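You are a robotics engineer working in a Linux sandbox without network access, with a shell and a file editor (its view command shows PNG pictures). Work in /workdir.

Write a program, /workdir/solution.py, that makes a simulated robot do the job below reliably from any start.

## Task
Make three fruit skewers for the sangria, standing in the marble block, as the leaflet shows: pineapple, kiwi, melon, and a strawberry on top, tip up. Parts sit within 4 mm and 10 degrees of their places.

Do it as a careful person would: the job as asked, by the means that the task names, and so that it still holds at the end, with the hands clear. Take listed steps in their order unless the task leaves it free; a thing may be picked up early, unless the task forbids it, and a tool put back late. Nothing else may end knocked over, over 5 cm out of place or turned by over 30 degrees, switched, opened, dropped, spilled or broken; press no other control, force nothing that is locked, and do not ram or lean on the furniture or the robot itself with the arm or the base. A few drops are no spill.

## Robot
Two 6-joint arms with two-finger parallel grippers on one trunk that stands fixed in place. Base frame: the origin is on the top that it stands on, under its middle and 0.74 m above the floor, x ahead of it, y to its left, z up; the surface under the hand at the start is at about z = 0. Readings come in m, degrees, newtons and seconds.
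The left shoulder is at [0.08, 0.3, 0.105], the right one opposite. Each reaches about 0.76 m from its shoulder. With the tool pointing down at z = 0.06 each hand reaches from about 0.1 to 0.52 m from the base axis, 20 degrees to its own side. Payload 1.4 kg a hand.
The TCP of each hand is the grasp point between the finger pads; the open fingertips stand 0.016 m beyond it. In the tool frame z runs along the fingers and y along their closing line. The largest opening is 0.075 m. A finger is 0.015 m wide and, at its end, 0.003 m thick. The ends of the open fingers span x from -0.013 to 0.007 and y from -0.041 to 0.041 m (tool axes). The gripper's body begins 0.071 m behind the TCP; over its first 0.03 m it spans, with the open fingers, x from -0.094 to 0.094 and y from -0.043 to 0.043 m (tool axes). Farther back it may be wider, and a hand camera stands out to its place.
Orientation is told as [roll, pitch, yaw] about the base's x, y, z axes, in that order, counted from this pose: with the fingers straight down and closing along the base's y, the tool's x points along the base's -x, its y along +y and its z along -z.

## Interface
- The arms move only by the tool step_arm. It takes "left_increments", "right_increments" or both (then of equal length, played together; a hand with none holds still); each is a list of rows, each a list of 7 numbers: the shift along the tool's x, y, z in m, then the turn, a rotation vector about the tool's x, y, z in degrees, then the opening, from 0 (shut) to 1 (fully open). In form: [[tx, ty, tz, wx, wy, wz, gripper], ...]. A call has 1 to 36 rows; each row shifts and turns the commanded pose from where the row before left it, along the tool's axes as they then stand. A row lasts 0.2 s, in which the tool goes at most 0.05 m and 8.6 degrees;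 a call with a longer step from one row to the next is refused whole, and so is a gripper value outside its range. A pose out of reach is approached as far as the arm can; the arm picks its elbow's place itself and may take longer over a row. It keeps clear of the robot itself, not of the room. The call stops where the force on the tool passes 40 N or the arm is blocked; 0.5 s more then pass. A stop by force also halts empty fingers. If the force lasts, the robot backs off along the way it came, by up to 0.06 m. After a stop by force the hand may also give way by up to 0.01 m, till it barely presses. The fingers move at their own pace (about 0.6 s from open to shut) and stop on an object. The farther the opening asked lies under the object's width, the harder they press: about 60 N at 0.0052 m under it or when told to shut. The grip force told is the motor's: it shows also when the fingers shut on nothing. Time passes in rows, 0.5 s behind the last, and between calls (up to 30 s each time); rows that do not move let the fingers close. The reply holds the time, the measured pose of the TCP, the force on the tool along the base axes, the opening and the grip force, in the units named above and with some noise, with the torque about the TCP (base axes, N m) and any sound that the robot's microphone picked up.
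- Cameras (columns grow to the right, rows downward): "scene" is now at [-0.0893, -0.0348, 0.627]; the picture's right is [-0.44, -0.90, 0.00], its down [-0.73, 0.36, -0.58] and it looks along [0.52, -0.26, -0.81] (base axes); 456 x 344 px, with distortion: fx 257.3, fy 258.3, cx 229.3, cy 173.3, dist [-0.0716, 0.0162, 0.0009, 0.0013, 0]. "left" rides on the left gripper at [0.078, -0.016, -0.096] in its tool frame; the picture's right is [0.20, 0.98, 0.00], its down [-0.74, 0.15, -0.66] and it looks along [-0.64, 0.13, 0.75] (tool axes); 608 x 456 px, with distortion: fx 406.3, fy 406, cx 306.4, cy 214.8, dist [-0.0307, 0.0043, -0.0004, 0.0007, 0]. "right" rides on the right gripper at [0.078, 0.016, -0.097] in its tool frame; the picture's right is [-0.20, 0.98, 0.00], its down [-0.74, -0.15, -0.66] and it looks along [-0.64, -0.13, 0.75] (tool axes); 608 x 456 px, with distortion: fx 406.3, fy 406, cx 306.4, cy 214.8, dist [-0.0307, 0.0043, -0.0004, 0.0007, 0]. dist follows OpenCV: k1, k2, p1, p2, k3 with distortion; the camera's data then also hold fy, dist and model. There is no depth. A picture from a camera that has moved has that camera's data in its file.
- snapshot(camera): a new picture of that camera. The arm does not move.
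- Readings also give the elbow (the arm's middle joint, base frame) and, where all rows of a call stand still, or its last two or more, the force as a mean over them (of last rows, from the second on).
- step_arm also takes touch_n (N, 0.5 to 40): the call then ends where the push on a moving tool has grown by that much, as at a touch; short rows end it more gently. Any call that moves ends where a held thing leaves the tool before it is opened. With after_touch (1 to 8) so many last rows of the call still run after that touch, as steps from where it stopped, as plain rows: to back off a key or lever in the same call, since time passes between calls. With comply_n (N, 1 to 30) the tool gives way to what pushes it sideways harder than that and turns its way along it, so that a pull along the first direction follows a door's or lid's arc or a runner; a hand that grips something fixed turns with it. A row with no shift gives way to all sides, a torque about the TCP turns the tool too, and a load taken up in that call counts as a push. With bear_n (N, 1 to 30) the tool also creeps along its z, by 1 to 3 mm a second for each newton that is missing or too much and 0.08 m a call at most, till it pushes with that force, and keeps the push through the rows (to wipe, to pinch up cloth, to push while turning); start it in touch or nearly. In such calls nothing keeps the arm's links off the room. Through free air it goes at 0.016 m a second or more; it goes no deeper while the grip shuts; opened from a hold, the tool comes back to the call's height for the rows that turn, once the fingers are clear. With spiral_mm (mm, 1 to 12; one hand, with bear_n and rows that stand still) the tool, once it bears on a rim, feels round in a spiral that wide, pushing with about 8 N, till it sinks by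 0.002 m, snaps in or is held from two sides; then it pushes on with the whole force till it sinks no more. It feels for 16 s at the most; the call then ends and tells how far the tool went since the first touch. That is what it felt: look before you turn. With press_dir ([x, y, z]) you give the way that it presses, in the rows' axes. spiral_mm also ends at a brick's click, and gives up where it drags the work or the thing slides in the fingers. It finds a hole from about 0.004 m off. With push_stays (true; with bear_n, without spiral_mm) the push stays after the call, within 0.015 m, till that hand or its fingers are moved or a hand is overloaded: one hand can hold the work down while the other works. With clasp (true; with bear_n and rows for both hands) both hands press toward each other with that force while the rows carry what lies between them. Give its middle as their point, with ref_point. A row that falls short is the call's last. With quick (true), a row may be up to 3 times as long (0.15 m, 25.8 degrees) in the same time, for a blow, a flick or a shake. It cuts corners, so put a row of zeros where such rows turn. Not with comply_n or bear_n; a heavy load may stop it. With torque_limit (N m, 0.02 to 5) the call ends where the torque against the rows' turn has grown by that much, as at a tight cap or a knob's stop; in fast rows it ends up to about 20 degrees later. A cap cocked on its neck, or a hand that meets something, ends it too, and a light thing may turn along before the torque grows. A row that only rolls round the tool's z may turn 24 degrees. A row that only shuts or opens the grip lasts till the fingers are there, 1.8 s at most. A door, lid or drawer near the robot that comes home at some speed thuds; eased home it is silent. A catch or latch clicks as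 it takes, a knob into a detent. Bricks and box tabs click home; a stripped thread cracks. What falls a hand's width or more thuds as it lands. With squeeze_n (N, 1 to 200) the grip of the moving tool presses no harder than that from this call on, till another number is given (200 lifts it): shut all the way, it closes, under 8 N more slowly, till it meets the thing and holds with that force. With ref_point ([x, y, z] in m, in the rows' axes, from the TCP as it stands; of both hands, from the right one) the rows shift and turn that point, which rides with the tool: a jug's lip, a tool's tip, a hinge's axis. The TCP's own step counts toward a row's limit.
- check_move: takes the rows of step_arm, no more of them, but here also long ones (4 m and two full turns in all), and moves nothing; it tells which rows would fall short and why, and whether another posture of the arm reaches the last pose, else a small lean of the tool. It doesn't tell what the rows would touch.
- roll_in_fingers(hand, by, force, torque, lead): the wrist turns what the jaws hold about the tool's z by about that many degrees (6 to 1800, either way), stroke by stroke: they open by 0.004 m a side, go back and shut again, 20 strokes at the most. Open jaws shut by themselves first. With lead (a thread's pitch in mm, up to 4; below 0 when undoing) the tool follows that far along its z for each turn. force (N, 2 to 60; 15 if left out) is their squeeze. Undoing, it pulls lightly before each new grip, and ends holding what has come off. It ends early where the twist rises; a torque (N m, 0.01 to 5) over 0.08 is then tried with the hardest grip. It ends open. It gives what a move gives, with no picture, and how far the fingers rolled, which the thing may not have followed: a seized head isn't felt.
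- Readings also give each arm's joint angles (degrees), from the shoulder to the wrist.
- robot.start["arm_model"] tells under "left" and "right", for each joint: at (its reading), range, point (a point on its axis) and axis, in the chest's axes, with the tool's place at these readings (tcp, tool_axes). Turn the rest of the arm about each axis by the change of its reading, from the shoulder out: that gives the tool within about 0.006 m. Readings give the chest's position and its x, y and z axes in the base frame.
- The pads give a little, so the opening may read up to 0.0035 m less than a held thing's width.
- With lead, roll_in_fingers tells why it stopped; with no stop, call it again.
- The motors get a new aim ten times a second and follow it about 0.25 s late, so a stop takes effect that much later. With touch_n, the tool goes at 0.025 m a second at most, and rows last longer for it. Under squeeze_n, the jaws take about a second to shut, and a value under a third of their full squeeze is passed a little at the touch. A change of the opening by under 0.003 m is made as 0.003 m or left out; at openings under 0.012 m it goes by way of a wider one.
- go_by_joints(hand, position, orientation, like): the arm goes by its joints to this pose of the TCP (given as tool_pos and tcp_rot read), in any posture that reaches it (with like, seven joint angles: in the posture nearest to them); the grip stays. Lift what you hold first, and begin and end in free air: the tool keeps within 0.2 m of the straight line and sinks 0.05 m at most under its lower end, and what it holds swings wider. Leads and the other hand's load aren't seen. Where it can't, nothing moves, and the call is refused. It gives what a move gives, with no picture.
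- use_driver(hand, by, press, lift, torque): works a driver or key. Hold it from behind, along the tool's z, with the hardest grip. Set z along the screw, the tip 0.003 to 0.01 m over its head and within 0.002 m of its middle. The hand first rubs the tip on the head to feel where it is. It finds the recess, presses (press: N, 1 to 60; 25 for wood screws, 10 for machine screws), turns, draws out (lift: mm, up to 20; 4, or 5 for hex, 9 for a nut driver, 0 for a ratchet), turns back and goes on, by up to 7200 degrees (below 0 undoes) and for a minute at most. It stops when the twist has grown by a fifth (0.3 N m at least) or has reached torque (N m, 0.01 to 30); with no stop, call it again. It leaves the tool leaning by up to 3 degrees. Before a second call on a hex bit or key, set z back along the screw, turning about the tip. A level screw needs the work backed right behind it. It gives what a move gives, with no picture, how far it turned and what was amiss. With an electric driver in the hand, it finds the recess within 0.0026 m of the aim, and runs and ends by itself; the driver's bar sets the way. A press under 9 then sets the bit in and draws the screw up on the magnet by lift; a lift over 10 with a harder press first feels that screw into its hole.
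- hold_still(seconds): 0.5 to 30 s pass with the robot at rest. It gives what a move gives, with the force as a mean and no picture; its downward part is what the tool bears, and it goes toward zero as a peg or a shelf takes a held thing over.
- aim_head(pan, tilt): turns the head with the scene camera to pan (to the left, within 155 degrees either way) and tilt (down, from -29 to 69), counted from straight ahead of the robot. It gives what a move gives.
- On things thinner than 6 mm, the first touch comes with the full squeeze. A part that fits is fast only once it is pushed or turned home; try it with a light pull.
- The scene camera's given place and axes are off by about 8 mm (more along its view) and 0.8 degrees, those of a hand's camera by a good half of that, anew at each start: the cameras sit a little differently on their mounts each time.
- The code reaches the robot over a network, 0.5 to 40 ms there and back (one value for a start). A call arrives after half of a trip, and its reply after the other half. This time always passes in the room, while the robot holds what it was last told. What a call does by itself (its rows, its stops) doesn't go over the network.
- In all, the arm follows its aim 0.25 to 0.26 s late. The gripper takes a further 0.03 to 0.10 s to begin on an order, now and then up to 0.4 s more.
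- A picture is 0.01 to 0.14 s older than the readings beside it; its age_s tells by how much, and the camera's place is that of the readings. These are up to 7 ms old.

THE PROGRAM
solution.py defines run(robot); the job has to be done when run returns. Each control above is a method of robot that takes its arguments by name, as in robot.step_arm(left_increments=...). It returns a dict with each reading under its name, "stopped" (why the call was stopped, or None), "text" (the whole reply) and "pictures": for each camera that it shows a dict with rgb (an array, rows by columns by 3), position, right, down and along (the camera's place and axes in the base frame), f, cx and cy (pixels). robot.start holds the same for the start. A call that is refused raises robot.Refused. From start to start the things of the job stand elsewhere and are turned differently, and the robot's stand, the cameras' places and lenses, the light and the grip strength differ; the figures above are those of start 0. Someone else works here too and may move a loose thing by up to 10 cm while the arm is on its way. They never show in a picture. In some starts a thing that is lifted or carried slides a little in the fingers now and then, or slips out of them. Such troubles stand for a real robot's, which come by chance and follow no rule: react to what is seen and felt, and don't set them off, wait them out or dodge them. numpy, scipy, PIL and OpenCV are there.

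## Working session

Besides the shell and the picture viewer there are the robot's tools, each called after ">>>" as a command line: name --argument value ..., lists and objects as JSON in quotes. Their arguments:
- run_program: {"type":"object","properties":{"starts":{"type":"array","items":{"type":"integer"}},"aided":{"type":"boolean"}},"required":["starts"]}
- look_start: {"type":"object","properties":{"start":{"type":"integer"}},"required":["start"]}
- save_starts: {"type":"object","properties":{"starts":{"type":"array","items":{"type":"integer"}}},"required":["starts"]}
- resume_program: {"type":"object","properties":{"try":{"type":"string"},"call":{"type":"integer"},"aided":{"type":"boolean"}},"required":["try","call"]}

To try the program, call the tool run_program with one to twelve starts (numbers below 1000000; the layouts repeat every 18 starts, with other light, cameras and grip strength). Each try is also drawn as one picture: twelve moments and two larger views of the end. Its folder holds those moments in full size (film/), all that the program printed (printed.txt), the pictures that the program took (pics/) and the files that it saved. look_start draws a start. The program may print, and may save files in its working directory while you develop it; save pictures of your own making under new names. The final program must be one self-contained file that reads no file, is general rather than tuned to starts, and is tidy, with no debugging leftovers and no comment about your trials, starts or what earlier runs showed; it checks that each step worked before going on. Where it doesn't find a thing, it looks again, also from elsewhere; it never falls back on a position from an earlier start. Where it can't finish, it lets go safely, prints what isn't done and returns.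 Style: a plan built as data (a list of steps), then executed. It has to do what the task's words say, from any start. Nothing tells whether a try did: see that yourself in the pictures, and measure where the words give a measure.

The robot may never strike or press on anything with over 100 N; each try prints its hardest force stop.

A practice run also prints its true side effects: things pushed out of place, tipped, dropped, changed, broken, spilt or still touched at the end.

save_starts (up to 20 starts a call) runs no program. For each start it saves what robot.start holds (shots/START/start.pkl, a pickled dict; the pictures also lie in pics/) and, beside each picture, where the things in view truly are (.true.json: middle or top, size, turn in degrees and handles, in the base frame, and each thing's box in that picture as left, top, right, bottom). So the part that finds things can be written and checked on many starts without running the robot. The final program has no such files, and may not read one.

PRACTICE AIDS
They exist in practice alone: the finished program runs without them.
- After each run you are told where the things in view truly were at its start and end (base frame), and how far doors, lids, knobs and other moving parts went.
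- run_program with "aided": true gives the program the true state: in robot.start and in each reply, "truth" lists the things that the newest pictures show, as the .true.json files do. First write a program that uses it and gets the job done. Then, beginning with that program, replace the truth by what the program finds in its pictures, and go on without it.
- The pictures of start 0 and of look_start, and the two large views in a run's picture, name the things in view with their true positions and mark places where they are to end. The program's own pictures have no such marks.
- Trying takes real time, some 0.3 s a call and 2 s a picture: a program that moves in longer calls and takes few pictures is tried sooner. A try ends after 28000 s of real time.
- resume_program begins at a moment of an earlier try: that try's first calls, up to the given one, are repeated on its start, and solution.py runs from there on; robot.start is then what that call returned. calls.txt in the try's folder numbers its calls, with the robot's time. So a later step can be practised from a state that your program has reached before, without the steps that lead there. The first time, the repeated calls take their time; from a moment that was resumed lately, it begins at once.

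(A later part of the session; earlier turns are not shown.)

```bash
cd /workdir && cat dev/src/70_job.py; cat dev/tail.py dev/build.sh dev/lib.py; ls dev runs
```

```text
# ---------------------------------------------------------------- the job

# The pad point (tool axes) meets the thing's axis at this height; tilts are the tool's lean from that axis.
Grasp = namedtuple('Grasp', 'pad height tilts best_tilt squeeze')
FRUIT_GRASP = Grasp(np.array([0, 0, 10 * MM]), 11 * MM, np.arange(12, 49, 6) * DEG, 27 * DEG, 3.5)
SKEWER_GRASP = Grasp(np.array([-3 * MM, 0, 8 * MM]), 94 * MM, np.arange(8, 39, 5) * DEG, 12 * DEG, 20)
HOVER, CLOSE, ENGAGED = 10 * MM, 4 * MM, -8 * MM
YAWS = np.r_[-90:-30:15, -32, -25:26:5, 32, 45:91:15] * DEG


def grasp_of(shape):
    return SKEWER_GRASP if shape is SKEWER else FRUIT_GRASP


def hand_on(shape, yaw, tilt):
    """Pose(s) of the tool in the frame of the thing that it holds."""
    grasp = grasp_of(shape)
    return rigid(pointing(yaw, tilt), grasp.height * UP) @ pose(-grasp.pad)


def approach(shape, tool):
    """Where the tool starts from to take a thing: level for a skewer, else along the fingers."""
    return pose(-0.05 * tool[..., :3, 2] * (1, 1, 0) / norm(tool[..., :2, 2], axis=-1, keepdims=True)) @ tool \
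        if shape is SKEWER else tool @ pose(-0.075 * UP)


def lifted(shape, tool):
    return pose((0.032 if shape is SKEWER else 0.045) * UP) @ tool


def opening_for(shape):
    return shape.width + (0.03 if shape is SKEWER else 0.022)


def twist_for(shape, yaw):
    """The turn that sets a square part, threaded at a yaw, in line with the block, and the depth that it takes."""
    off = wrap(-yaw, np.pi / 2) * (not shape.round)
    twist = off - np.clip(off, -2 * DEG, 2 * DEG)
    return twist, np.minimum(-2 * ENGAGED + 0.12 * abs(twist), 0.075)


class Job(Scene):
    """The skills. Each one checks its result, and can be begun again from where a failure left things."""

    def seat(self, shape, hole):
        """Where a part goes: what carries it, the axis in that frame, and the heights of the rim and of its place."""
        if shape is SKEWER:
            return self.block, pose((HOLES[hole] * MM, 0, 0)), BLOCK.height, HOLE_FLOOR
        skewer, *beneath = self.stacks[hole]
        return skewer, np.eye(4), SKEWER.height, COLLAR + sum(fruit.shape.height for fruit in beneath)

    def pickups(self, arm, thing):
        """Yaws, and the readings and costs (tilts by yaws) of taking a thing up."""
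        shape, place, tilts = thing.shape, thing.pose, grasp_of(thing.shape).tilts
        natural = heading((place[:3, 3] - arm.shoulder) @ place[:3, :3])
        yaws = natural + YAWS[::2] if shape.round else natural - wrap(natural, np.pi / 2) + np.array([-90, 0, 90]) * DEG
        tools = place @ hand_on(shape, *np.reshape(np.meshgrid(yaws, tilts), (2, -1)))
        poses = np.stack([approach(shape, tools), lifted(shape, tools), tools], 1)
        q, costs = self.space(arm, opening_for(shape), without=[thing]).rate(poses, 7 * MM)
        return yaws, q[:, 0].reshape(len(tilts), -1, 6), costs.reshape(len(tilts), -1)

    def deliveries(self, arm, shape, hole, grips):
        """Yaws, and the readings and costs (grips by yaws) of bringing a part, held by each grip, to its seat."""
        base, axis, rim, place = self.seat(shape, hole)
        frame = base.pose @ axis
        yaws = heading((frame[:3, 3] - arm.shoulder) @ frame[:3, :3]) - heading(grips[0, :3, 2]) + YAWS
        twist, depth = twist_for(shape, yaws)
        if shape is SKEWER:
            stations = [(2 * HOVER, yaws), (0, yaws), (place - rim, yaws)]
        else:
            stations = [(HOVER, yaws), (ENGAGED, yaws), ((ENGAGED - depth) / 2, yaws + twist / 2), (-depth, yaws + twist)]
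        places = [pose(np.outer(rim + height, UP), np.outer(yaw, UP)) for height, yaw in stations]
        poses = frame @ np.stack(places, 1) @ grips[:, None, None]
        q, costs = self.space(arm, shape.width + 0.014, without=[arm.load]).rate(poses.reshape(-1, len(places), 4, 4), 7 * MM)
        return yaws, q[:, 0], costs.reshape(len(grips), -1) + 4 * abs(twist)

    def choose(self, shape, hole):
        """The arm, part and tilt for this hole that leave the most for the holes still to come."""
        things, grasp = self.spare(shape), grasp_of(shape)
        level = len(self.stacks[hole])
        holes = [hole] + [other for other, stack in enumerate(self.stacks) if other != hole and len(stack) == level]
        costs = []
        for arm in self.arms:
            up = np.array([self.pickups(arm, thing)[2].min(1) for thing in things])
            down = np.array([self.deliveries(arm, shape, other, hand_on(shape, 0, grasp.tilts))[2].min(1) for other in holes])
            bother = 2 * (not arm.calibrated) + 0.3 * (abs(arm.q - PARKED).max() < 5 * DEG)
            costs.append(up + down[:, None] + ((grasp.tilts - grasp.best_tilt) / (14 * DEG)) ** 2 + bother)
        costs = np.array(costs)
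        table = costs.min((0, 3)).clip(max=100)
        table[0] = 1.1 * table[0] - 200
        pick = linear_sum_assignment(table)[1][0]
        side, tilt = np.unravel_index(costs[:, 0, pick].argmin(), costs[:, 0, pick].shape)
        if np.isinf(costs[side, 0, pick, tilt]):
            raise Trouble(f'no {shape.name} can be brought there')
        return self.arms[side], things[pick], tilt

    def take(self, arm, thing, tilt):
        """Pick a thing up with one of its grasp's tilts."""
        shape, grasp = thing.shape, grasp_of(thing.shape)
        arm.open(opening_for(shape))
        yaws, q, costs = self.pickups(arm, thing)
        grip = hand_on(shape, yaws[self.go_best(arm, q[tilt], costs[tilt])], grasp.tilts[tilt])
        for _ in range(3):
            self.see(arm, thing)
            start = approach(shape, thing.pose @ grip)
            if norm(change(arm.pose, start)[:3]) < 6 * MM:
                break
            arm.follow([arm.straight(start)])
        path = arm.straight(thing.pose @ grip)
        if self.space(arm, without=[thing]).clearance(path)[:, 0].min() < 3 * MM:
            raise Trouble(f'something stands too near the {shape.name}')
        arm.follow([path], 0.012)
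        arm.settle(thing.pose @ grip, grasp.pad, 1.0 * MM, arm.pose[:3, 1])
        arm.open(shape.width + 6 * MM)
        arm.shut(grasp.squeeze)
        if not max(shape.width - 7 * MM, 1.5 * MM) < arm.opening < shape.width + 4 * MM:
            arm.open(opening_for(shape))
            arm.follow([arm.straight(start)], 0.012)
            raise Trouble(f'the fingers missed the {shape.name}')
        self.loose.remove(thing)
        arm.hold(thing, grasp.height, IN_HAND)
        arm.follow([arm.straight(lifted(shape, arm.pose))], 0.012)

    def join(self, arm, hole):
        """Put the part in the hand into its hole or onto its skewer, and let go."""
        part, shape = arm.load, arm.load.shape
        base, axis, rim, place = self.seat(shape, hole)
        if shape is not SKEWER or self.unsure(arm, base):
            q, costs = self.deliveries(arm, shape, hole, inverse(part.value)[None])[1:]
            point, tool = carry(base.pose @ axis, 0.05 * UP), arm.tool(q[costs.argmin()])
            self.inspect(arm, [base, part, self.block], point, *arm.bearing(tool, point), 0.27)
        yaws, q, costs = self.deliveries(arm, shape, hole, inverse(part.value)[None])
        yaw = yaws[self.go_best(arm, q, costs[0])]
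        twist, depth = twist_for(shape, yaw)

        def tool_at(height):
            turned = yaw + np.interp(height - rim, (-depth, ENGAGED), (twist, 0))
            return base.pose @ axis @ pose(height * UP, turned * UP) @ inverse(part.value)

        def offset():
            return (inverse(base.pose @ axis) @ part.pose)[:3, 3] - rim * UP

        self.see(arm, base, part)
        for _ in range(5):
            arm.settle(tool_at(rim + CLOSE), part.value[:3, 3], 0.4 * MM)
            self.see(arm, base, part)
            if norm(offset()[:2]) < 0.9 * MM and abs(offset()[2] - CLOSE) < 2.5 * MM:
                break
        else:
            raise Trouble(f'the {shape.name} does not come to rest over its place')
        above = arm.pose
        try:
            arm.follow([arm.straight(tool_at(rim + ENGAGED))], 0.004)
            self.see(arm, base, part)
            if offset()[2] > ENGAGED / 2 or norm(offset()[:2]) > 3 * MM:
                raise Trouble(f'the {shape.name} did not go on')
        except Trouble:
            arm.follow([arm.straight(pose(HOVER * UP) @ above)], 0.008)
            raise
        heights = np.linspace(rim + offset()[2], place + MM, 16)[1:]
        poses = np.array([tool_at(height) for height in heights])[:, None]
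        q, costs = self.space(arm, shape.width + 0.014, without=[part]).rate(poses, 6 * MM)
        way_down = q[:np.isfinite(costs).cumprod().sum(), 0]
        if len(way_down):
            arm.follow([way_down], 0.008)
        turned = heading((inverse(base.pose) @ part.pose)[:3, 0])
        arm.open(shape.width + 0.014 + 0.016 * (shape is SKEWER))
        part.put(axis @ pose(place * UP, turned * UP * (shape is not SKEWER)), IN_HOLE if shape is SKEWER else ON_SKEWER, base)
        self.stacks[hole].append(part)
        arm.load = None
        self.withdraw(arm)

    # ---- steps

    def prepare(self):
        """Get the arms out of the way, find everything and learn the errors of the arm that is nearest."""
        for arm in self.arms:
            if not arm.anchored and abs(arm.q - PARKED).max() > 5 * DEG:
                self.draw_back(arm)
                self.park(arm)
        self.survey()
        if not self.spare(SKEWER):
            self.loose += [Thing(self.belief, SKEWER, pose((x * MM, 0, SLOT_FLOOR)), IN_SLOT, self.holder) for x in SLOTS]
        arm = self.nearest_arm(self.block.point(0))
        self.calibrate(arm)
        self.inspect(arm, [self.holder, *self.spare(SKEWER)], self.holder.point(0.05), distance=0.32)
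        for shape in FRUITS:
            self.gather(shape, len(HOLES))
        self.order = sorted(range(len(HOLES)), key=lambda hole: -norm(carry(self.block.pose, (HOLES[hole] * MM, 0, 0)) - arm.shoulder))

    def add(self, shape, rank):
        """Add a part to the skewer of this rank, counted from the far end of the block."""
        hole = self.order[rank]
        level = (SKEWER, *FRUITS).index(shape)
        if len(self.stacks[hole]) < level:
            raise Blocked('what belongs beneath it is missing')
        arm = next((arm for arm in self.arms if arm.load), None)
        if len(self.stacks[hole]) == level:
            if not arm:
                if shape is not SKEWER:
                    self.gather(shape, 1)
                if not self.spare(shape):
                    raise Trouble(f'no {shape.name} is to be found')
                arm, thing, tilt = self.choose(shape, hole)
                self.calibrate(arm)
                self.take(arm, thing, tilt)
            self.join(arm, hole)
        part = self.stacks[hole][level]
        arm = arm or self.nearest_arm(part.point(0))
        point = part.point(0.05 * (shape is SKEWER))
        self.inspect(arm, [part, self.stacks[hole][0], self.block], point, arm.bearing(arm.pose, point)[0], 25 * DEG, 0.26)

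    def finish(self):
        for arm in self.arms:
            self.park(arm)

    def recover(self, trouble):
        """Bring what is known up to date after a failure."""
        for arm in self.arms:
            if arm.load and arm.opening < arm.held_opening / 2:
                self.hints.append((1, arm.load.shape, arm.load.point(0) * (1, 1, 0)))
                arm.load = None
        thing = getattr(trouble, 'thing', None)
        if thing in self.loose and thing.shape is not SKEWER:
            self.loose.remove(thing)
            self.hints.append((1, thing.shape, thing.point(0)))
        elif thing:
            self.survey()


Step = namedtuple('Step', 'text skill arguments')
PLAN = ([Step('finding the block, the skewers and the fruit', Job.prepare, ())]
        + [Step(f'{shape.name} {rank + 1}', Job.add, (shape, rank)) for shape in (SKEWER, *FRUITS) for rank in range(3)]
        + [Step('taking the hands away', Job.finish, ())])
ATTEMPTS = 5


def run(robot):
    job, undone = Job(robot), []
    for step in PLAN:
        trouble = None
        for _ in range(ATTEMPTS):
            try:
                if trouble:
                    job.recover(trouble)
                step.skill(job, *step.arguments)
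                break
            except Trouble as error:
                trouble = error
                print(f'{step.text}: {trouble}')
        else:
            undone.append(step.text)
            break
    print('Not done: ' + ', '.join(undone) if undone else 'All three skewers are made.')


import pickle,time,traceback,builtins
LOG=[]; OUT=open('log.txt','w'); np.set_printoptions(linewidth=200,suppress=True,precision=1)
def say(*a): builtins.print('%d'%(len(LOG)-1),*a,file=OUT,flush=True)
def print(*a): say('PRINT',*a); builtins.print('[%d]'%(len(LOG)-1),*a)
class Rec:
    def __init__(self, robot):
        self.r = robot; self.start = robot.start; self.Refused = robot.Refused
        LOG.append(('start', {}, robot.start))
    def __getattr__(self, n):
        f = getattr(self.r, n)
        def g(**k):
            o = f(**k); s=dict(o); s['pictures']={c:{a:b for a,b in d.items() if a!='rgb'} for c,d in o['pictures'].items()}; LOG.append((n, k, s))
            if o['stopped']: say('STOPPED',o['stopped'])
            return o
        return g
LINE=[]; STATES={}; JOB=[]
def _trace(self,thing,fit,surprise,doubt): LINE.append('%s%s %.2f/%d%s c%d'%(thing.shape.name[:2],'' if not doubt.any() else '?',fit.share,fit.edges,'' if thing.shape.name not in PAINTS else ' p%.1f'%fit.paint,surprise))
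Scene.trace=_trace
_measure=Scene.measure
def measure(self,picture,thing,doubting=True):
    r=_measure(self,picture,thing,doubting); LINE.append({True:'|',False:'X|',None:thing.shape.name[:2]+' hid|'}[r]); return r
Scene.measure=measure
def state(self,eye):
    return dict(eye=eye.pose,things=[(t.shape.name,t.pose,t.shape.solids[0].points[0,0] if 0 else 0) for t in self.besides(None)],openings=[a.opening for a in self.arms])
_look=Scene.look
def look(self,arm,*w):
    LINE.clear(); r=_look(self,arm,*w); say('  look',arm.side[0],' '.join(LINE)); LINE.clear(); STATES[len(LOG)-1]=state(self,arm.eye); return r
Scene.look=look
_disc=Scene.discover
def discover(self,p):
    n=len(self.loose); _disc(self,p); say('  discover',' '.join(LINE),[(t.shape.name[:2],(t.pose[:2,3]/MM).round().tolist()) for t in self.loose[n:]]); LINE.clear(); STATES[len(LOG)-1]=state(self,p.eye)
Scene.discover=discover
def logged(cls,name,after):
    f=getattr(cls,name)
    def g(self,*a,**k):
        n=len(LOG); r=f(self,*a,**k); s=after(self,len(LOG)-n,r,*a)
        if s: say(name,s)
        return r
    setattr(cls,name,g)
logged(Job,'choose',lambda s,n,r,sh,h:'%s hole %d %s at %s tilt %d t=%ds'%(sh.name,h,r[0].side,(r[1].pose[:3,3]/MM).round(),r[2],time.time()-T0))
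logged(Arm,'settle',lambda s,n,r,g,p,*a:'%d calls, left %s'%(n,(carry(g,p)-carry(s.pose,p))/MM))
logged(Arm,'shut',lambda s,n,r,f:'%.1f mm %.1f N'%(s.opening/MM,LOG[-1][2][s.side+'_grasp_force']))
logged(Scene,'survey',lambda s,n,r:'%s %s'%(s.block.pose[:2,3]/MM,s.holder.pose[:2,3]/MM))
_follow=Arm.follow
def follow(self,legs,*a):
    _follow(self,legs,*a); goal=legs[-1][-1]; say('  move %s %d legs to'%(self.side[0],len(legs)),np.degrees(goal).round(),(self.pose[:3,3]/MM).round(),'off',gap(self.pose,self.tool(goal))[:3]/MM,'F',LOG[-1][2][self.side+'_ft_force'])
Arm.follow=follow
_init=Scene.__init__
def init(self,robot): _init(self,robot); JOB.append(self)
Scene.__init__=init
_run=run; T0=time.time()
def run(robot):
    try: _run(Rec(robot))
    except Exception: s=traceback.format_exc(); say(s); builtins.print(s[-500:])
    finally:
        say('cpu',time.process_time(),'real',time.time()-T0); pickle.dump(LOG,open('log.pkl','wb')); pickle.dump(STATES,open('states.pkl','wb'))
cd /workdir; cat dev/src/*.py dev/tail.py "$@" > solution.py; python3 -m py_compile solution.py
import glob,pickle,time,sys
for _f in sorted(glob.glob('/workdir/dev/src/*.py')): exec(compile(open(_f).read(),_f,'exec'))
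np.set_printoptions(linewidth=200,suppress=True,precision=2)
NAMES={'marble skewer block':BLOCK,'skewer':SKEWER,'pineapple chunk':PINEAPPLE,'kiwi round':KIWI,'melon ball':MELON,'hulled strawberry':STRAWBERRY,'drying rack':HOLDER}
def load(run): return pickle.load(open(glob.glob('/workdir/runs/%s*'%run)[0]+'/log.pkl','rb'))
def tpose(t): return pose(np.array(t['centre'])-[0,0,t['size'][2]/2],(0,0,t['yaw']*DEG))
def overlay(pic,items,scale=2,gamma=.8):
    im=cv2.resize((255*(pic.rgb.clip(0,255)/255)**gamma).astype(np.uint8)[...,::-1],None,fx=scale,fy=scale,interpolation=cv2.INTER_CUBIC)
    for px,col in items:
        for p in px: cv2.circle(im,tuple(int(round(v)) for v in ((p+.5)*scale-.5)*16),int(10*scale/2),col,-1,cv2.LINE_AA,4)
    return im
def tile(ims,cols,out='/workdir/v/a.png'):
    h=max(i.shape[0] for i in ims); w=max(i.shape[1] for i in ims)
    ims=[np.pad(i,((0,h-i.shape[0]),(0,w-i.shape[1]),(0,0))) for i in ims]
    while len(ims)%cols: ims.append(ims[0]*0)
    cv2.imwrite(out,np.vstack([np.hstack(ims[i:i+cols]) for i in range(0,len(ims),cols)]))
dev:
base.py
blockfits.pkl
build.sh
cam.py
e1.py
e2.py
e3.py
e4.py
e5.py
e6.py
fingers.pkl
kin.py
lib.py
m1.py
m2.py
m3.py
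mall.sh
mock.py
shapefit.py
sheet.py
src
t1.py
t10.py
t11.py
t12.py
t2.py
t3.py
t4.py
t5.py
t6.py
t7.py
t8.py
t9.py
tail.py
tail0.py
u1.py
u2.py
u3.py
u4.py
u5.py
u6.py
u7.py

runs:
002_start1
003_start0
004_start0
005_start13
005_start3
005_start8
006_start8
007_start8
008_start8
009_start8
010_start21
010_start4
011_start18
011_start20
011_start21
011_start26
011_start29
011_start30
011_start31
011_start32
011_start35
012_start8
013_start8
```

```bash
cd /workdir && ls runs/013_start8 runs/013_start8/film; wc runs/013_start8/log.txt; cut -c1-230 runs/013_start8/log.txt | sed -n 1,140p
```

```text
runs/013_start8:
calls.txt
film
film.png
log.pkl
log.txt
pics
printed.txt
solution.py
states.pkl

runs/013_start8/film:
00_0s.png
01_30s.png
02_56s.png
03_85s.png
04_109s.png
05_137s.png
06_174s.png
07_216s.png
08_272s.png
09_338s.png
10_424s.png
11_533s.png
  280  6369 28384 runs/013_start8/log.txt
2   move r 1 legs to [-60.  -0.  99.  81.  90. -59.] [ 152. -532.  149.] off [ 0.2 -1.   0.7] F [0.4, -3.7, 1.8]
3   move r 1 legs to [-128.   22.   57.   72.   90.    0.] [-201. -636.  225.] off [ 0.7  1.3 -1.9] F [4.1, 3.6, -4.6]
5   move l 1 legs to [ 0.  6. 93. 82. 90.  1.] [310. 298. 148.] off [-0.3 -1.1  2.4] F [3.8, 0.1, 1.6]
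6   move l 1 legs to [-128.   22.   57.   72.   90.    0.] [-200.  634.  225.] off [-0.6  0.2 -2.1] F [4.4, -3.4, -4.7]
8 survey [ 266.6 -308. ] [ 454.2 -324.6]
9   move r 1 legs to [ 14. -34. 119.  86.  94.  24.] [ 164. -266.  162.] off [ 0.1 -0.8  0.1] F [0.9, -1.0, 1.6]
10   look r ha 0.91/129 c3 | bl 1.00/284 c2 | sk 0.83/85 c4 | sk 0.82/78 c3 | sk 0.90/81 c5 | ho 0.95/122 c3 |
11   move r 2 legs to [-34. -28. 119.  83.  72. -69.] [ 193. -376.  146.] off [0.2 0.6 0.2] F [0.9, 1.4, 2.0]
12   look r ha 0.81/114 c0 | bl 0.99/342 c2 | sk hid| sk hid| sk 0.85/99 c27 X| ho 0.95/100 c4 |
13   move r 1 legs to [-13. -16. 110.  85.  88. -86.] [ 241. -379.  159.] off [ 0.3 -0.1 -0.2] F [-2.1, -0.7, -2.6]
14   look r ha 0.94/133 c1 | bl 0.99/338 c3 | sk 0.83/110 c27 X| sk 0.87/13 c13 | ho 0.96/129 c2 |
15   move r 2 legs to [ 36. -43. 126.  80. 110.  58.] [ 164. -253.  147.] off [ 1.2  0.9 -1.8] F [1.7, -1.0, 2.6]
16   look r ha 0.84/119 c0 | bl 1.00/233 c1 | sk 0.90/103 c7 | sk 0.84/89 c3 | ho 0.93/102 c3 | sk 0.84/83 c2 |
17   move r 2 legs to [ 38. -31. 124.  82. 110.  87.] [ 179. -227.  131.] off [-0.3  0.9 -0.2] F [-0.6, 3.9, 2.3]
18   look r ha 0.82/116 c1 | bl 0.99/286 c1 | sk 0.79/23 c2 | sk hid| ho 0.97/88 c2 | sk 0.85/92 c25 X|
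19   move r 1 legs to [  8. -10. 109.  80.  94.  99.] [ 282. -238.  142.] off [-1.   0.2 -0.3] F [-3.2, 0.6, -2.9]
20   look r ha 0.93/131 c0 | bl 0.99/352 c3 | ho 0.98/132 c7 |
21   move r 1 legs to [-2. -9. 96. 75. 90.  6.] [ 306. -306.  196.] off [0.4 0.1 0.6] F [-1.8, 1.8, -2.6]
22   look r sk 0.86/120 c19 | sk 0.74/99 c13 | sk 0.88/113 c6 | bl 1.00/37 c1 | ho 0.98/172 c10 |
23   move r 1 legs to [ 46. -18. 114.  64.  89.   6.] [ 212. -135.  149.] off [0.2 1.6 1. ] F [1.9, 0.4, 1.6]
24   look r bl hid|
24   discover pi 0.97/72 p0.9 c0 | pi 1.00/66 p1.0 c0 | ki 0.87/46 p1.0 c1 | me 0.98/47 p0.7 c1 | me 1.00/36 p0.6 c0 | st 0.98/54 p0.8 c0 | [('pi', [314.0, -131.0]), ('pi', [305.0, -56.0]), ('ki', [448.0, -38.0]), ('me', [377.0, -
25   move r 1 legs to [-42. -38. 123.  77.  96.  25.] [ 150. -384.  151.] off [0.1 0.1 0.4] F [0.6, -0.8, 1.6]
26   look r bl 0.98/52 c2 |
26   discover pi 1.00/62 p0.7 c0 | ki 0.97/62 p0.6 c0 | me 0.98/44 p0.4 c0 | st 0.84/42 p0.6 c1 | [('pi', [192.0, -519.0]), ('ki', [263.0, -511.0]), ('me', [201.0, -595.0]), ('st', [272.0, -585.0])]
27   move r 1 legs to [-30. -25. 120.  64.  91.   8.] [ 230. -396.  142.] off [ 0.5 -0.4  1. ] F [-2.6, 0.2, -2.5]
28   look r bl 1.00/59 c4 | pi 1.00/88 p0.7 c0 | ki 0.97/74 p0.7 c0 | me 0.98/59 p0.4 c0 | st 0.90/53 p0.6 c0 |
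28   discover ki 0.97/64 p0.6 c0 | st 0.83/44 p0.6 c0 | [('ki', [335.0, -502.0]), ('st', [343.0, -576.0])]
28 choose skewer hole 2 right at [ 434. -276.    6.] tilt 1 t=85s
30   move r 2 legs to [ 2. 15. 91. 64. 89.  4.] [ 388. -283.  108.] off [-0.2  0.3 -0.4] F [3.4, 0.6, 2.6]
31   look r sk 0.89/185 c26 sk? 0.87/180 c12 | bl hid| sk 0.79/33 c10 | sk 0.84/155 c76 X| ho 0.98/240 c14 |
32   move r 1 legs to [ 1. 18. 87. 68. 88.  3.] [ 393. -287.  106.] off [-0.  -0.5  0.6] F [-5.6, 1.2, -2.1]
33   look r sk 0.91/185 c10 | bl hid| sk 0.81/21 c2 | sk 0.88/157 c66 X| ho 0.99/237 c7 |
34   move r 1 legs to [ 2. 30. 69. 73. 89.  4.] [ 442. -279.  108.] off [ 0.6  0.9 -2.1] F [-5.4, -1.3, -4.1]
35 settle 1 calls, left [-0.3  0.4 -0.2]
37 shut 3.1 mm 20.0 N
38   move r 1 legs to [ 2. 31. 62. 80. 88.  4.] [ 442. -277.  140.] off [ 0.1  0.6 -1.9] F [-6.7, -0.4, -4.2]
39   move r 1 legs to [-17.  -6. 103.  68.  88.   1.] [ 306. -370.  151.] off [0.6 0.4 2.3] F [2.9, 0.0, 0.2]
40   look r sk 0.87/206 c15 | bl 1.00/50 c3 | sk 0.79/133 c68 X| ki 1.00/62 p0.8 c1 | sk 0.79/49 c6 | ki 0.95/78 p0.8 c1 |
49 settle 9 calls, left [ 0.4 -0.1 -0.2]
50   look r sk 0.88/203 c2 | bl 1.00/44 c0 | sk 0.81/142 c73 X| ki 0.99/67 p0.9 c0 | sk 0.79/26 c1 | ki 0.96/80 p0.8 c0 |
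51   move r 1 legs to [-16.   2. 102.  68.  90.   2.] [ 315. -370.  125.] off [ 0.3 -0.4 -0.4] F [-3.4, 0.0, -1.4]
52   look r sk 0.81/176 c0 | bl 1.00/43 c2 | sk 0.84/137 c80 X| ki 0.97/57 p0.9 c4 | sk 0.82/14 c0 | ki 0.98/83 p0.8 c1 |
53   move r 1 legs to [-16.   2. 105.  65.  89.   2.] [ 315. -370.  112.] off [ 0.7 -0.1 -0.3] F [-0.2, -1.4, 1.7]
55   move r 1 legs to [-16.   8.  90.  74.  89.   2.] [ 341. -377.  147.] off [ 0.4 -0.3 -0.1] F [-4.9, 0.6, -2.3]
56   move r 2 legs to [-33. -29. 121.  72.  73. -44.] [ 210. -377.  143.] off [ 0.4 -0.   0.9] F [1.8, -1.1, 2.3]
57   look r sk 0.92/162 c1 | bl 1.00/217 c2 | ki 0.96/75 p0.7 c2 | ki 1.00/79 p0.9 c1 | sk 0.51/63 c18 X| sk hid|
57 choose skewer hole 1 right at [ 458. -383.    6.] tilt 3 t=135s
59   move r 2 legs to [-21.  21.  82.  64.  75. -34.] [ 420. -417.  108.] off [ 1.5  0.5 -2.2] F [0.5, 1.5, 2.0]
60   look r sk 0.85/114 c106 sk? 0.76/95 c13 | bl hid| sk 0.24/48 c6 X| ho 0.99/285 c3 |
61   move r 1 legs to [-18.  15.  91.  58.  78. -32.] [ 413. -402.  104.] off [0.8 0.  2.8] F [4.3, -2.6, 2.4]
62   look r sk 0.88/197 c10 | bl hid| sk 0.35/49 c13 X| ho 0.99/290 c3 |
63   move r 1 legs to [-14.  23.  80.  58.  78. -28.] [ 458. -385.  108.] off [ 0.6  0.3 -2. ] F [-7.2, 1.2, -3.0]
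67 settle 4 calls, left [ 0.1 -0.1 -0.4]
69 shut 2.8 mm 58.1 N
70   move r 1 legs to [-14.  23.  73.  66.  78. -28.] [ 458. -384.  139.] off [ 0.   0.1 -1.9] F [-6.0, 1.7, -3.7]
71   move r 1 legs to [ -3. -28. 120.  64.  96.  21.] [ 254. -314.  151.] off [0.3 0.3 1.3] F [2.0, -1.0, 2.6]
72   look r sk 0.93/186 c0 | bl 1.00/54 c1 | sk 0.92/109 c1 | sk 0.84/110 c11 | ki 0.98/79 p0.8 c2 | ki 0.97/63 p0.7 c0 |
84 settle 12 calls, left [ 0.2 -0.  -1.2]
85   look r sk 0.89/174 c0 | bl 0.99/72 c2 | sk 0.94/101 c1 | sk 0.84/101 c2 | ki 0.99/80 p0.9 c0 | ho 0.95/169 c3 |
86   move r 1 legs to [ -4. -26. 125.  60.  96.  20.] [ 257. -315.  124.] off [ 0.8  0.1 -0.6] F [-0.2, 0.4, 0.7]
87   look r sk 0.92/164 c4 | bl 1.00/80 c1 | sk 0.91/86 c0 | sk 0.78/87 c2 | ki 0.99/81 p0.8 c0 | ho 0.96/161 c2 |
88   move r 1 legs to [ -3. -26. 128.  57.  96.  20.] [ 257. -315.  109.] off [ 0.9 -0.8  0.9] F [2.2, -2.0, 3.3]
90   move r 1 legs to [  1. -33. 125.  67.  97.  24.] [ 225. -303.  137.] off [-0.7  0.5  1. ] F [0.7, -2.5, -3.0]
91   move r 1 legs to [ 21. -45. 128.  76. 103.  39.] [ 171. -270.  138.] off [-0.1  0.7 -0.8] F [2.2, -4.2, 2.4]
92   look r sk 0.92/163 c1 | bl 1.00/213 c2 | sk 1.00/14 c1 | pi 1.00/51 p1.0 c5 | st 0.92/35 p0.8 c1 | ki 0.98/63 p0.5 c5 |
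92 choose skewer hole 0 right at [ 443. -330.    6.] tilt 2 t=190s
94   move r 2 legs to [-4. 15. 90. 63. 91. 15.] [ 401. -318.  108.] off [ 1.4  0.6 -1.4] F [-5.1, -0.4, -2.3]
95   look r sk 0.90/196 c51 sk? 0.89/192 c17 | bl hid| ho 0.99/290 c13 |
96   move r 1 legs to [-6. 27. 74. 67. 90. 13.] [ 451. -331.  109.] off [-0.4  0.1 -2.5] F [-5.2, 0.6, -1.9]
106 settle 10 calls, left [-0.2 -0.4 -0.9]
108 shut 2.8 mm 19.3 N
109   move r 1 legs to [-6. 28. 66. 74. 91. 13.] [ 451. -332.  141.] off [ 0.1  0.4 -2.6] F [-5.7, 0.5, -2.7]
110   move r 1 legs to [ 18. -31. 119.  78. 103.  50.] [ 205. -258.  155.] off [-1.6  0.  -0.7] F [3.7, -1.9, 3.3]
111   look r sk 0.87/198 c13 | bl 0.99/151 c2 | sk 0.89/55 c2 | sk 0.78/18 c0 | pi 0.98/65 p0.8 c2 | ki 0.98/58 p0.6 c0 |
123 settle 12 calls, left [-0.2  0.7 -0.8]
124   look r sk 0.88/199 c1 | bl 1.00/189 c0 | sk 0.77/23 c0 | sk hid| pi 0.98/64 p0.8 c0 | ho 0.99/136 c3 |
130 settle 6 calls, left [ 0.   0.3 -0.4]
131   look r sk 0.89/199 c1 | bl 1.00/191 c0 | sk 0.71/22 c0 | sk hid| pi 1.00/65 p0.8 c0 | ho 0.99/136 c2 |
131 settle 0 calls, left [-0.1  0.3 -0.3]
132   look r sk 0.89/200 c0 | bl 1.00/191 c0 | sk 0.71/22 c0 | sk hid| pi 1.00/65 p0.8 c0 | ho 0.99/136 c2 |
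132 settle 0 calls, left [-0.1  0.3 -0.3]
133   look r sk 0.89/199 c0 | bl 1.00/191 c0 | sk 0.71/22 c0 | sk hid| pi 1.00/65 p0.8 c0 | ho 0.99/136 c2 |
133 settle 0 calls, left [-0.1  0.3 -0.3]
134   look r sk 0.89/200 c0 | bl 1.00/190 c0 | sk 0.71/22 c0 | sk hid| pi 0.98/64 p0.8 c0 | ho 0.99/136 c2 |
134 PRINT skewer 3: the skewer does not come to rest over its place
135   move r 1 legs to [ 12. -26. 117.  77.  94.  26.] [ 211. -261.  153.] off [-0.2  0.9 -0.1] F [-0.6, 1.5, -2.7]
136   look r sk 0.86/197 c3 | bl 1.00/192 c4 | sk 0.91/132 c1 | sk 0.94/129 c1 | pi 0.97/78 p1.0 c3 | st 0.94/61 p0.8 c0 |
146 settle 10 calls, left [ 0.2 -0.  -0.1]
147   look r sk 0.85/194 c1 | bl 0.99/206 c2 | sk 0.93/124 c0 | sk 0.92/113 c0 | pi 0.98/80 p0.9 c0 | st 0.97/66 p0.8 c0 |
147 settle 0 calls, left [-0.  -0.  -0.2]
148   look r sk 0.86/195 c1 | bl 0.99/206 c2 | sk 0.93/124 c0 | sk 0.93/114 c0 | pi 0.98/80 p0.9 c0 | st 0.97/66 p0.8 c0 |
148 settle 0 calls, left [-0.1 -0.  -0.2]
149   look r sk 0.85/193 c1 | bl 0.99/206 c1 | sk 0.93/124 c0 | sk 0.93/115 c0 | pi 0.98/80 p0.9 c0 | st 0.97/66 p0.8 c0 |
149 settle 0 calls, left [-0.1 -0.  -0.2]
150   look r sk 0.85/193 c0 | bl 1.00/207 c1 | sk 0.95/126 c0 | sk 0.93/113 c0 | pi 0.99/81 p0.9 c0 | st 0.96/65 p0.8 c0 |
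150 settle 0 calls, left [-0.1 -0.  -0.2]
151   look r sk 0.85/194 c1 | bl 0.99/206 c1 | sk 0.93/124 c0 | sk 0.93/113 c0 | pi 0.99/81 p0.9 c0 | st 0.96/65 p0.8 c0 |
151 PRINT skewer 3: the skewer does not come to rest over its place
152   move r 1 legs to [ 12. -26. 117.  77.  94.  26.] [ 211. -260.  153.] off [-0.9 -0.3 -0.2] F [-1.4, 0.8, -4.5]
153   look r sk 0.86/195 c2 | bl 0.99/188 c3 | sk 0.90/133 c0 | sk 0.91/125 c0 | pi 0.99/79 p1.0 c0 | st 0.97/63 p0.8 c0 |
157 settle 4 calls, left [ 0.4  0.  -0.3]
158   look r sk 0.86/196 c1 | bl 0.98/208 c2 | sk 0.89/122 c0 | sk 0.94/122 c0 | pi 1.00/83 p1.0 c0 | st 0.97/65 p0.8 c0 |
159   move r 1 legs to [ 12. -27. 124.  71.  94.  26.] [ 210. -261.  125.] off [ 0.2  0.6 -0.1] F [1.0, 1.9, 2.2]
160   look r sk 0.85/177 c4 | bl 1.00/203 c3 | sk 0.91/112 c1 | sk 0.94/111 c0 | pi 0.96/77 p0.9 c1 | st 0.94/64 p0.8 c0 |
161   move r 1 legs to [ 12. -27. 127.  68.  94.  26.] [ 210. -262.  112.] off [ 0.8  0.4 -0.3] F [0.8, 1.3, 1.9]
163   move r 1 legs to [ 19. -35. 127.  77.  95.  33.] [ 167. -256.  126.] off [0.3 1.2 0.2] F [2.5, -1.1, 2.9]
164   move r 2 legs to [ 52. -48. 130.  83. 108.  59.] [ 128. -238.  131.] off [ 1.2  0.3 -0.2] F [1.6, -1.1, 1.7]
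165   look r sk 0.92/179 c1 | bl 0.98/191 c6 | sk hid| sk 0.81/22 c0 | pi 0.98/61 p0.9 c9 | pi 1.00/43 p0.9 c6 |
165 choose pineapple hole 2 right at [ 315. -131.    5.] tilt 2 t=299s
167   move r 2 legs to [ 31. -13. 123.  43.  87.   1.] [ 286. -155.   93.] off [ 0.5  2.7 -0.5] F [0.1, 1.4, 1.2]
168   look r bl hid| pi 0.98/97 p1.0 c9 | pi 0.92/81 p1.0 c3 | st 1.00/72 p0.8 c2 | me 0.97/37 p0.5 c1 | me 0.84/26 p0.6 c1 |
169   move r 1 legs to [ 32.  -1. 130.  26.  87.   2.] [ 311. -135.   25.] off [ 0.2  0.8 -0.8] F [-0.3, -0.3, 1.4]
170 settle 1 calls, left [ 0.2  0.5 -0.2]
172 shut 27.6 mm 7.7 N
173   move r 1 legs to [ 31.  -5. 122.  36.  87.   2.] [ 311. -135.   68.] off [0.3 1.4 2.2] F [-0.1, 0.8, -2.2]
174   move r 1 legs to [ 15. -13. 102.  84. 112.  80.] [ 276. -262.  179.] off [0.3 0.5 0.3] F [0.5, -0.1, -3.0]
175   look r pi 0.78/83 p0.6 c0 | sk 0.76/65 c3 | bl 1.00/106 c1 | sk 0.88/153 c0 | ho 1.00/210 c0 | ki 0.98/46 p0.9 c0 | ki hid|
176   move r 2 legs to [-13. -10.  96.  74. 103.  39.] [ 307. -365.  200.] off [ 0.5 -1.5  0.4] F [-0.2, 0.6, 2.4]
177   look r pi 0.79/77 p0.6 c1 | sk 0.99/92 c5 | bl hid| ki 0.96/73 p1.0 c1 | ki 0.97/66 p0.9 c2 | pi 1.00/55 p0.8 c1 | st 0.95/53 p0.8 c0 |
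179 settle 2 calls, left [-0.2 -0.3  0.2]
180   look r pi 0.76/81 p0.5 c1 | sk 0.98/91 c0 | bl hid| ki 0.97/74 p1.0 c0 | ki 0.99/67 p0.9 c0 | pi 0.98/58 p0.8 c0 | st 0.93/52 p0.8 c0 |
181   move r 1 legs to [-13. -11. 101.  69. 102.  39.] [ 307. -365.  181.] off [1.  0.6 0.8] F [2.7, 1.1, 2.2]
182   look r pi 0.82/87 p0.5 c1 | sk 1.00/94 c3 | bl hid| ki 0.99/76 p1.0 c0 | ki 0.96/65 p0.9 c0 | pi 0.98/45 p0.7 c0 | st 0.91/52 p0.8 c0 |
183   move r 1 legs to [-13. -13. 113.  59. 102.  38.] [ 307. -366.  133.] off [0.4 0.2 1.1] F [2.6, 0.5, 2.4]
185   move r 1 legs to [-13. -12. 103.  69. 102.  38.] [ 304. -364.  177.] off [-0.4  0.9  0.2] F [-2.8, -1.1, -3.2]
186   move r 4 legs to [ 11.  -7. 101.  84. 108.  91.] [ 293. -262.  164.] off [ 0.7  1.3 -0.3] F [-2.4, -3.0, -1.7]
187   look r sk 0.90/97 c4 | bl 1.00/156 c7 | pi 1.00/64 p0.9 c1 | sk 0.93/170 c1 | sk 0.84/103 c3 | ho 0.99/196 c9 | ki 0.89/31 p1.0 c1 |
187 choose pineapple hole 1 right at [305. -56.   5.] tilt 3 t=363s
189   move r 1 legs to [ 53.  -5. 118.  42. 108.  41.] [264. -67.  90.] off [1.4 1.  0. ] F [0.0, -1.7, 1.6]
190   look r bl hid| pi 0.99/96 p1.0 c0 | me 1.00/60 p0.6 c0 | st 0.93/55 p0.7 c1 | ki 0.88/45 p1.0 c0 | me hid|
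191   move r 1 legs to [ 49.   6. 123.  24. 106.  37.] [300. -57.  25.] off [ 0.4  1.1 -0.1] F [-1.9, 1.3, 1.7]
192 settle 1 calls, left [-0.6  1.7  0.3]
194 shut 0.0 mm 0.2 N
196   move r 1 legs to [ 53.  -5. 118.  42. 108.  41.] [265. -66.  87.] off [-0.3  0.9  3.2] F [1.4, -0.6, -2.1]
196 PRINT pineapple 2: the fingers missed the pineapple
196 choose pineapple hole 1 right at [306. -56.   5.] tilt 3 t=382s
198   move r 1 legs to [ 53.  -4. 118.  41. 108.  41.] [265. -66.  88.] off [-0.5  0.9  1.6] F [0.4, 0.1, -1.0]
199   look r bl hid| pi 0.00/0 p0.0 c0 pi? 0.09/8 p0.0 c24 pi? 0.34/30 p0.6 c60 X| me 1.00/61 p0.6 c2 | st 0.71/41 p0.5 c0 | ki 0.92/46 p1.0 c0 | me hid|
199 PRINT pineapple 2: the pineapple is not where it was thought to be
```

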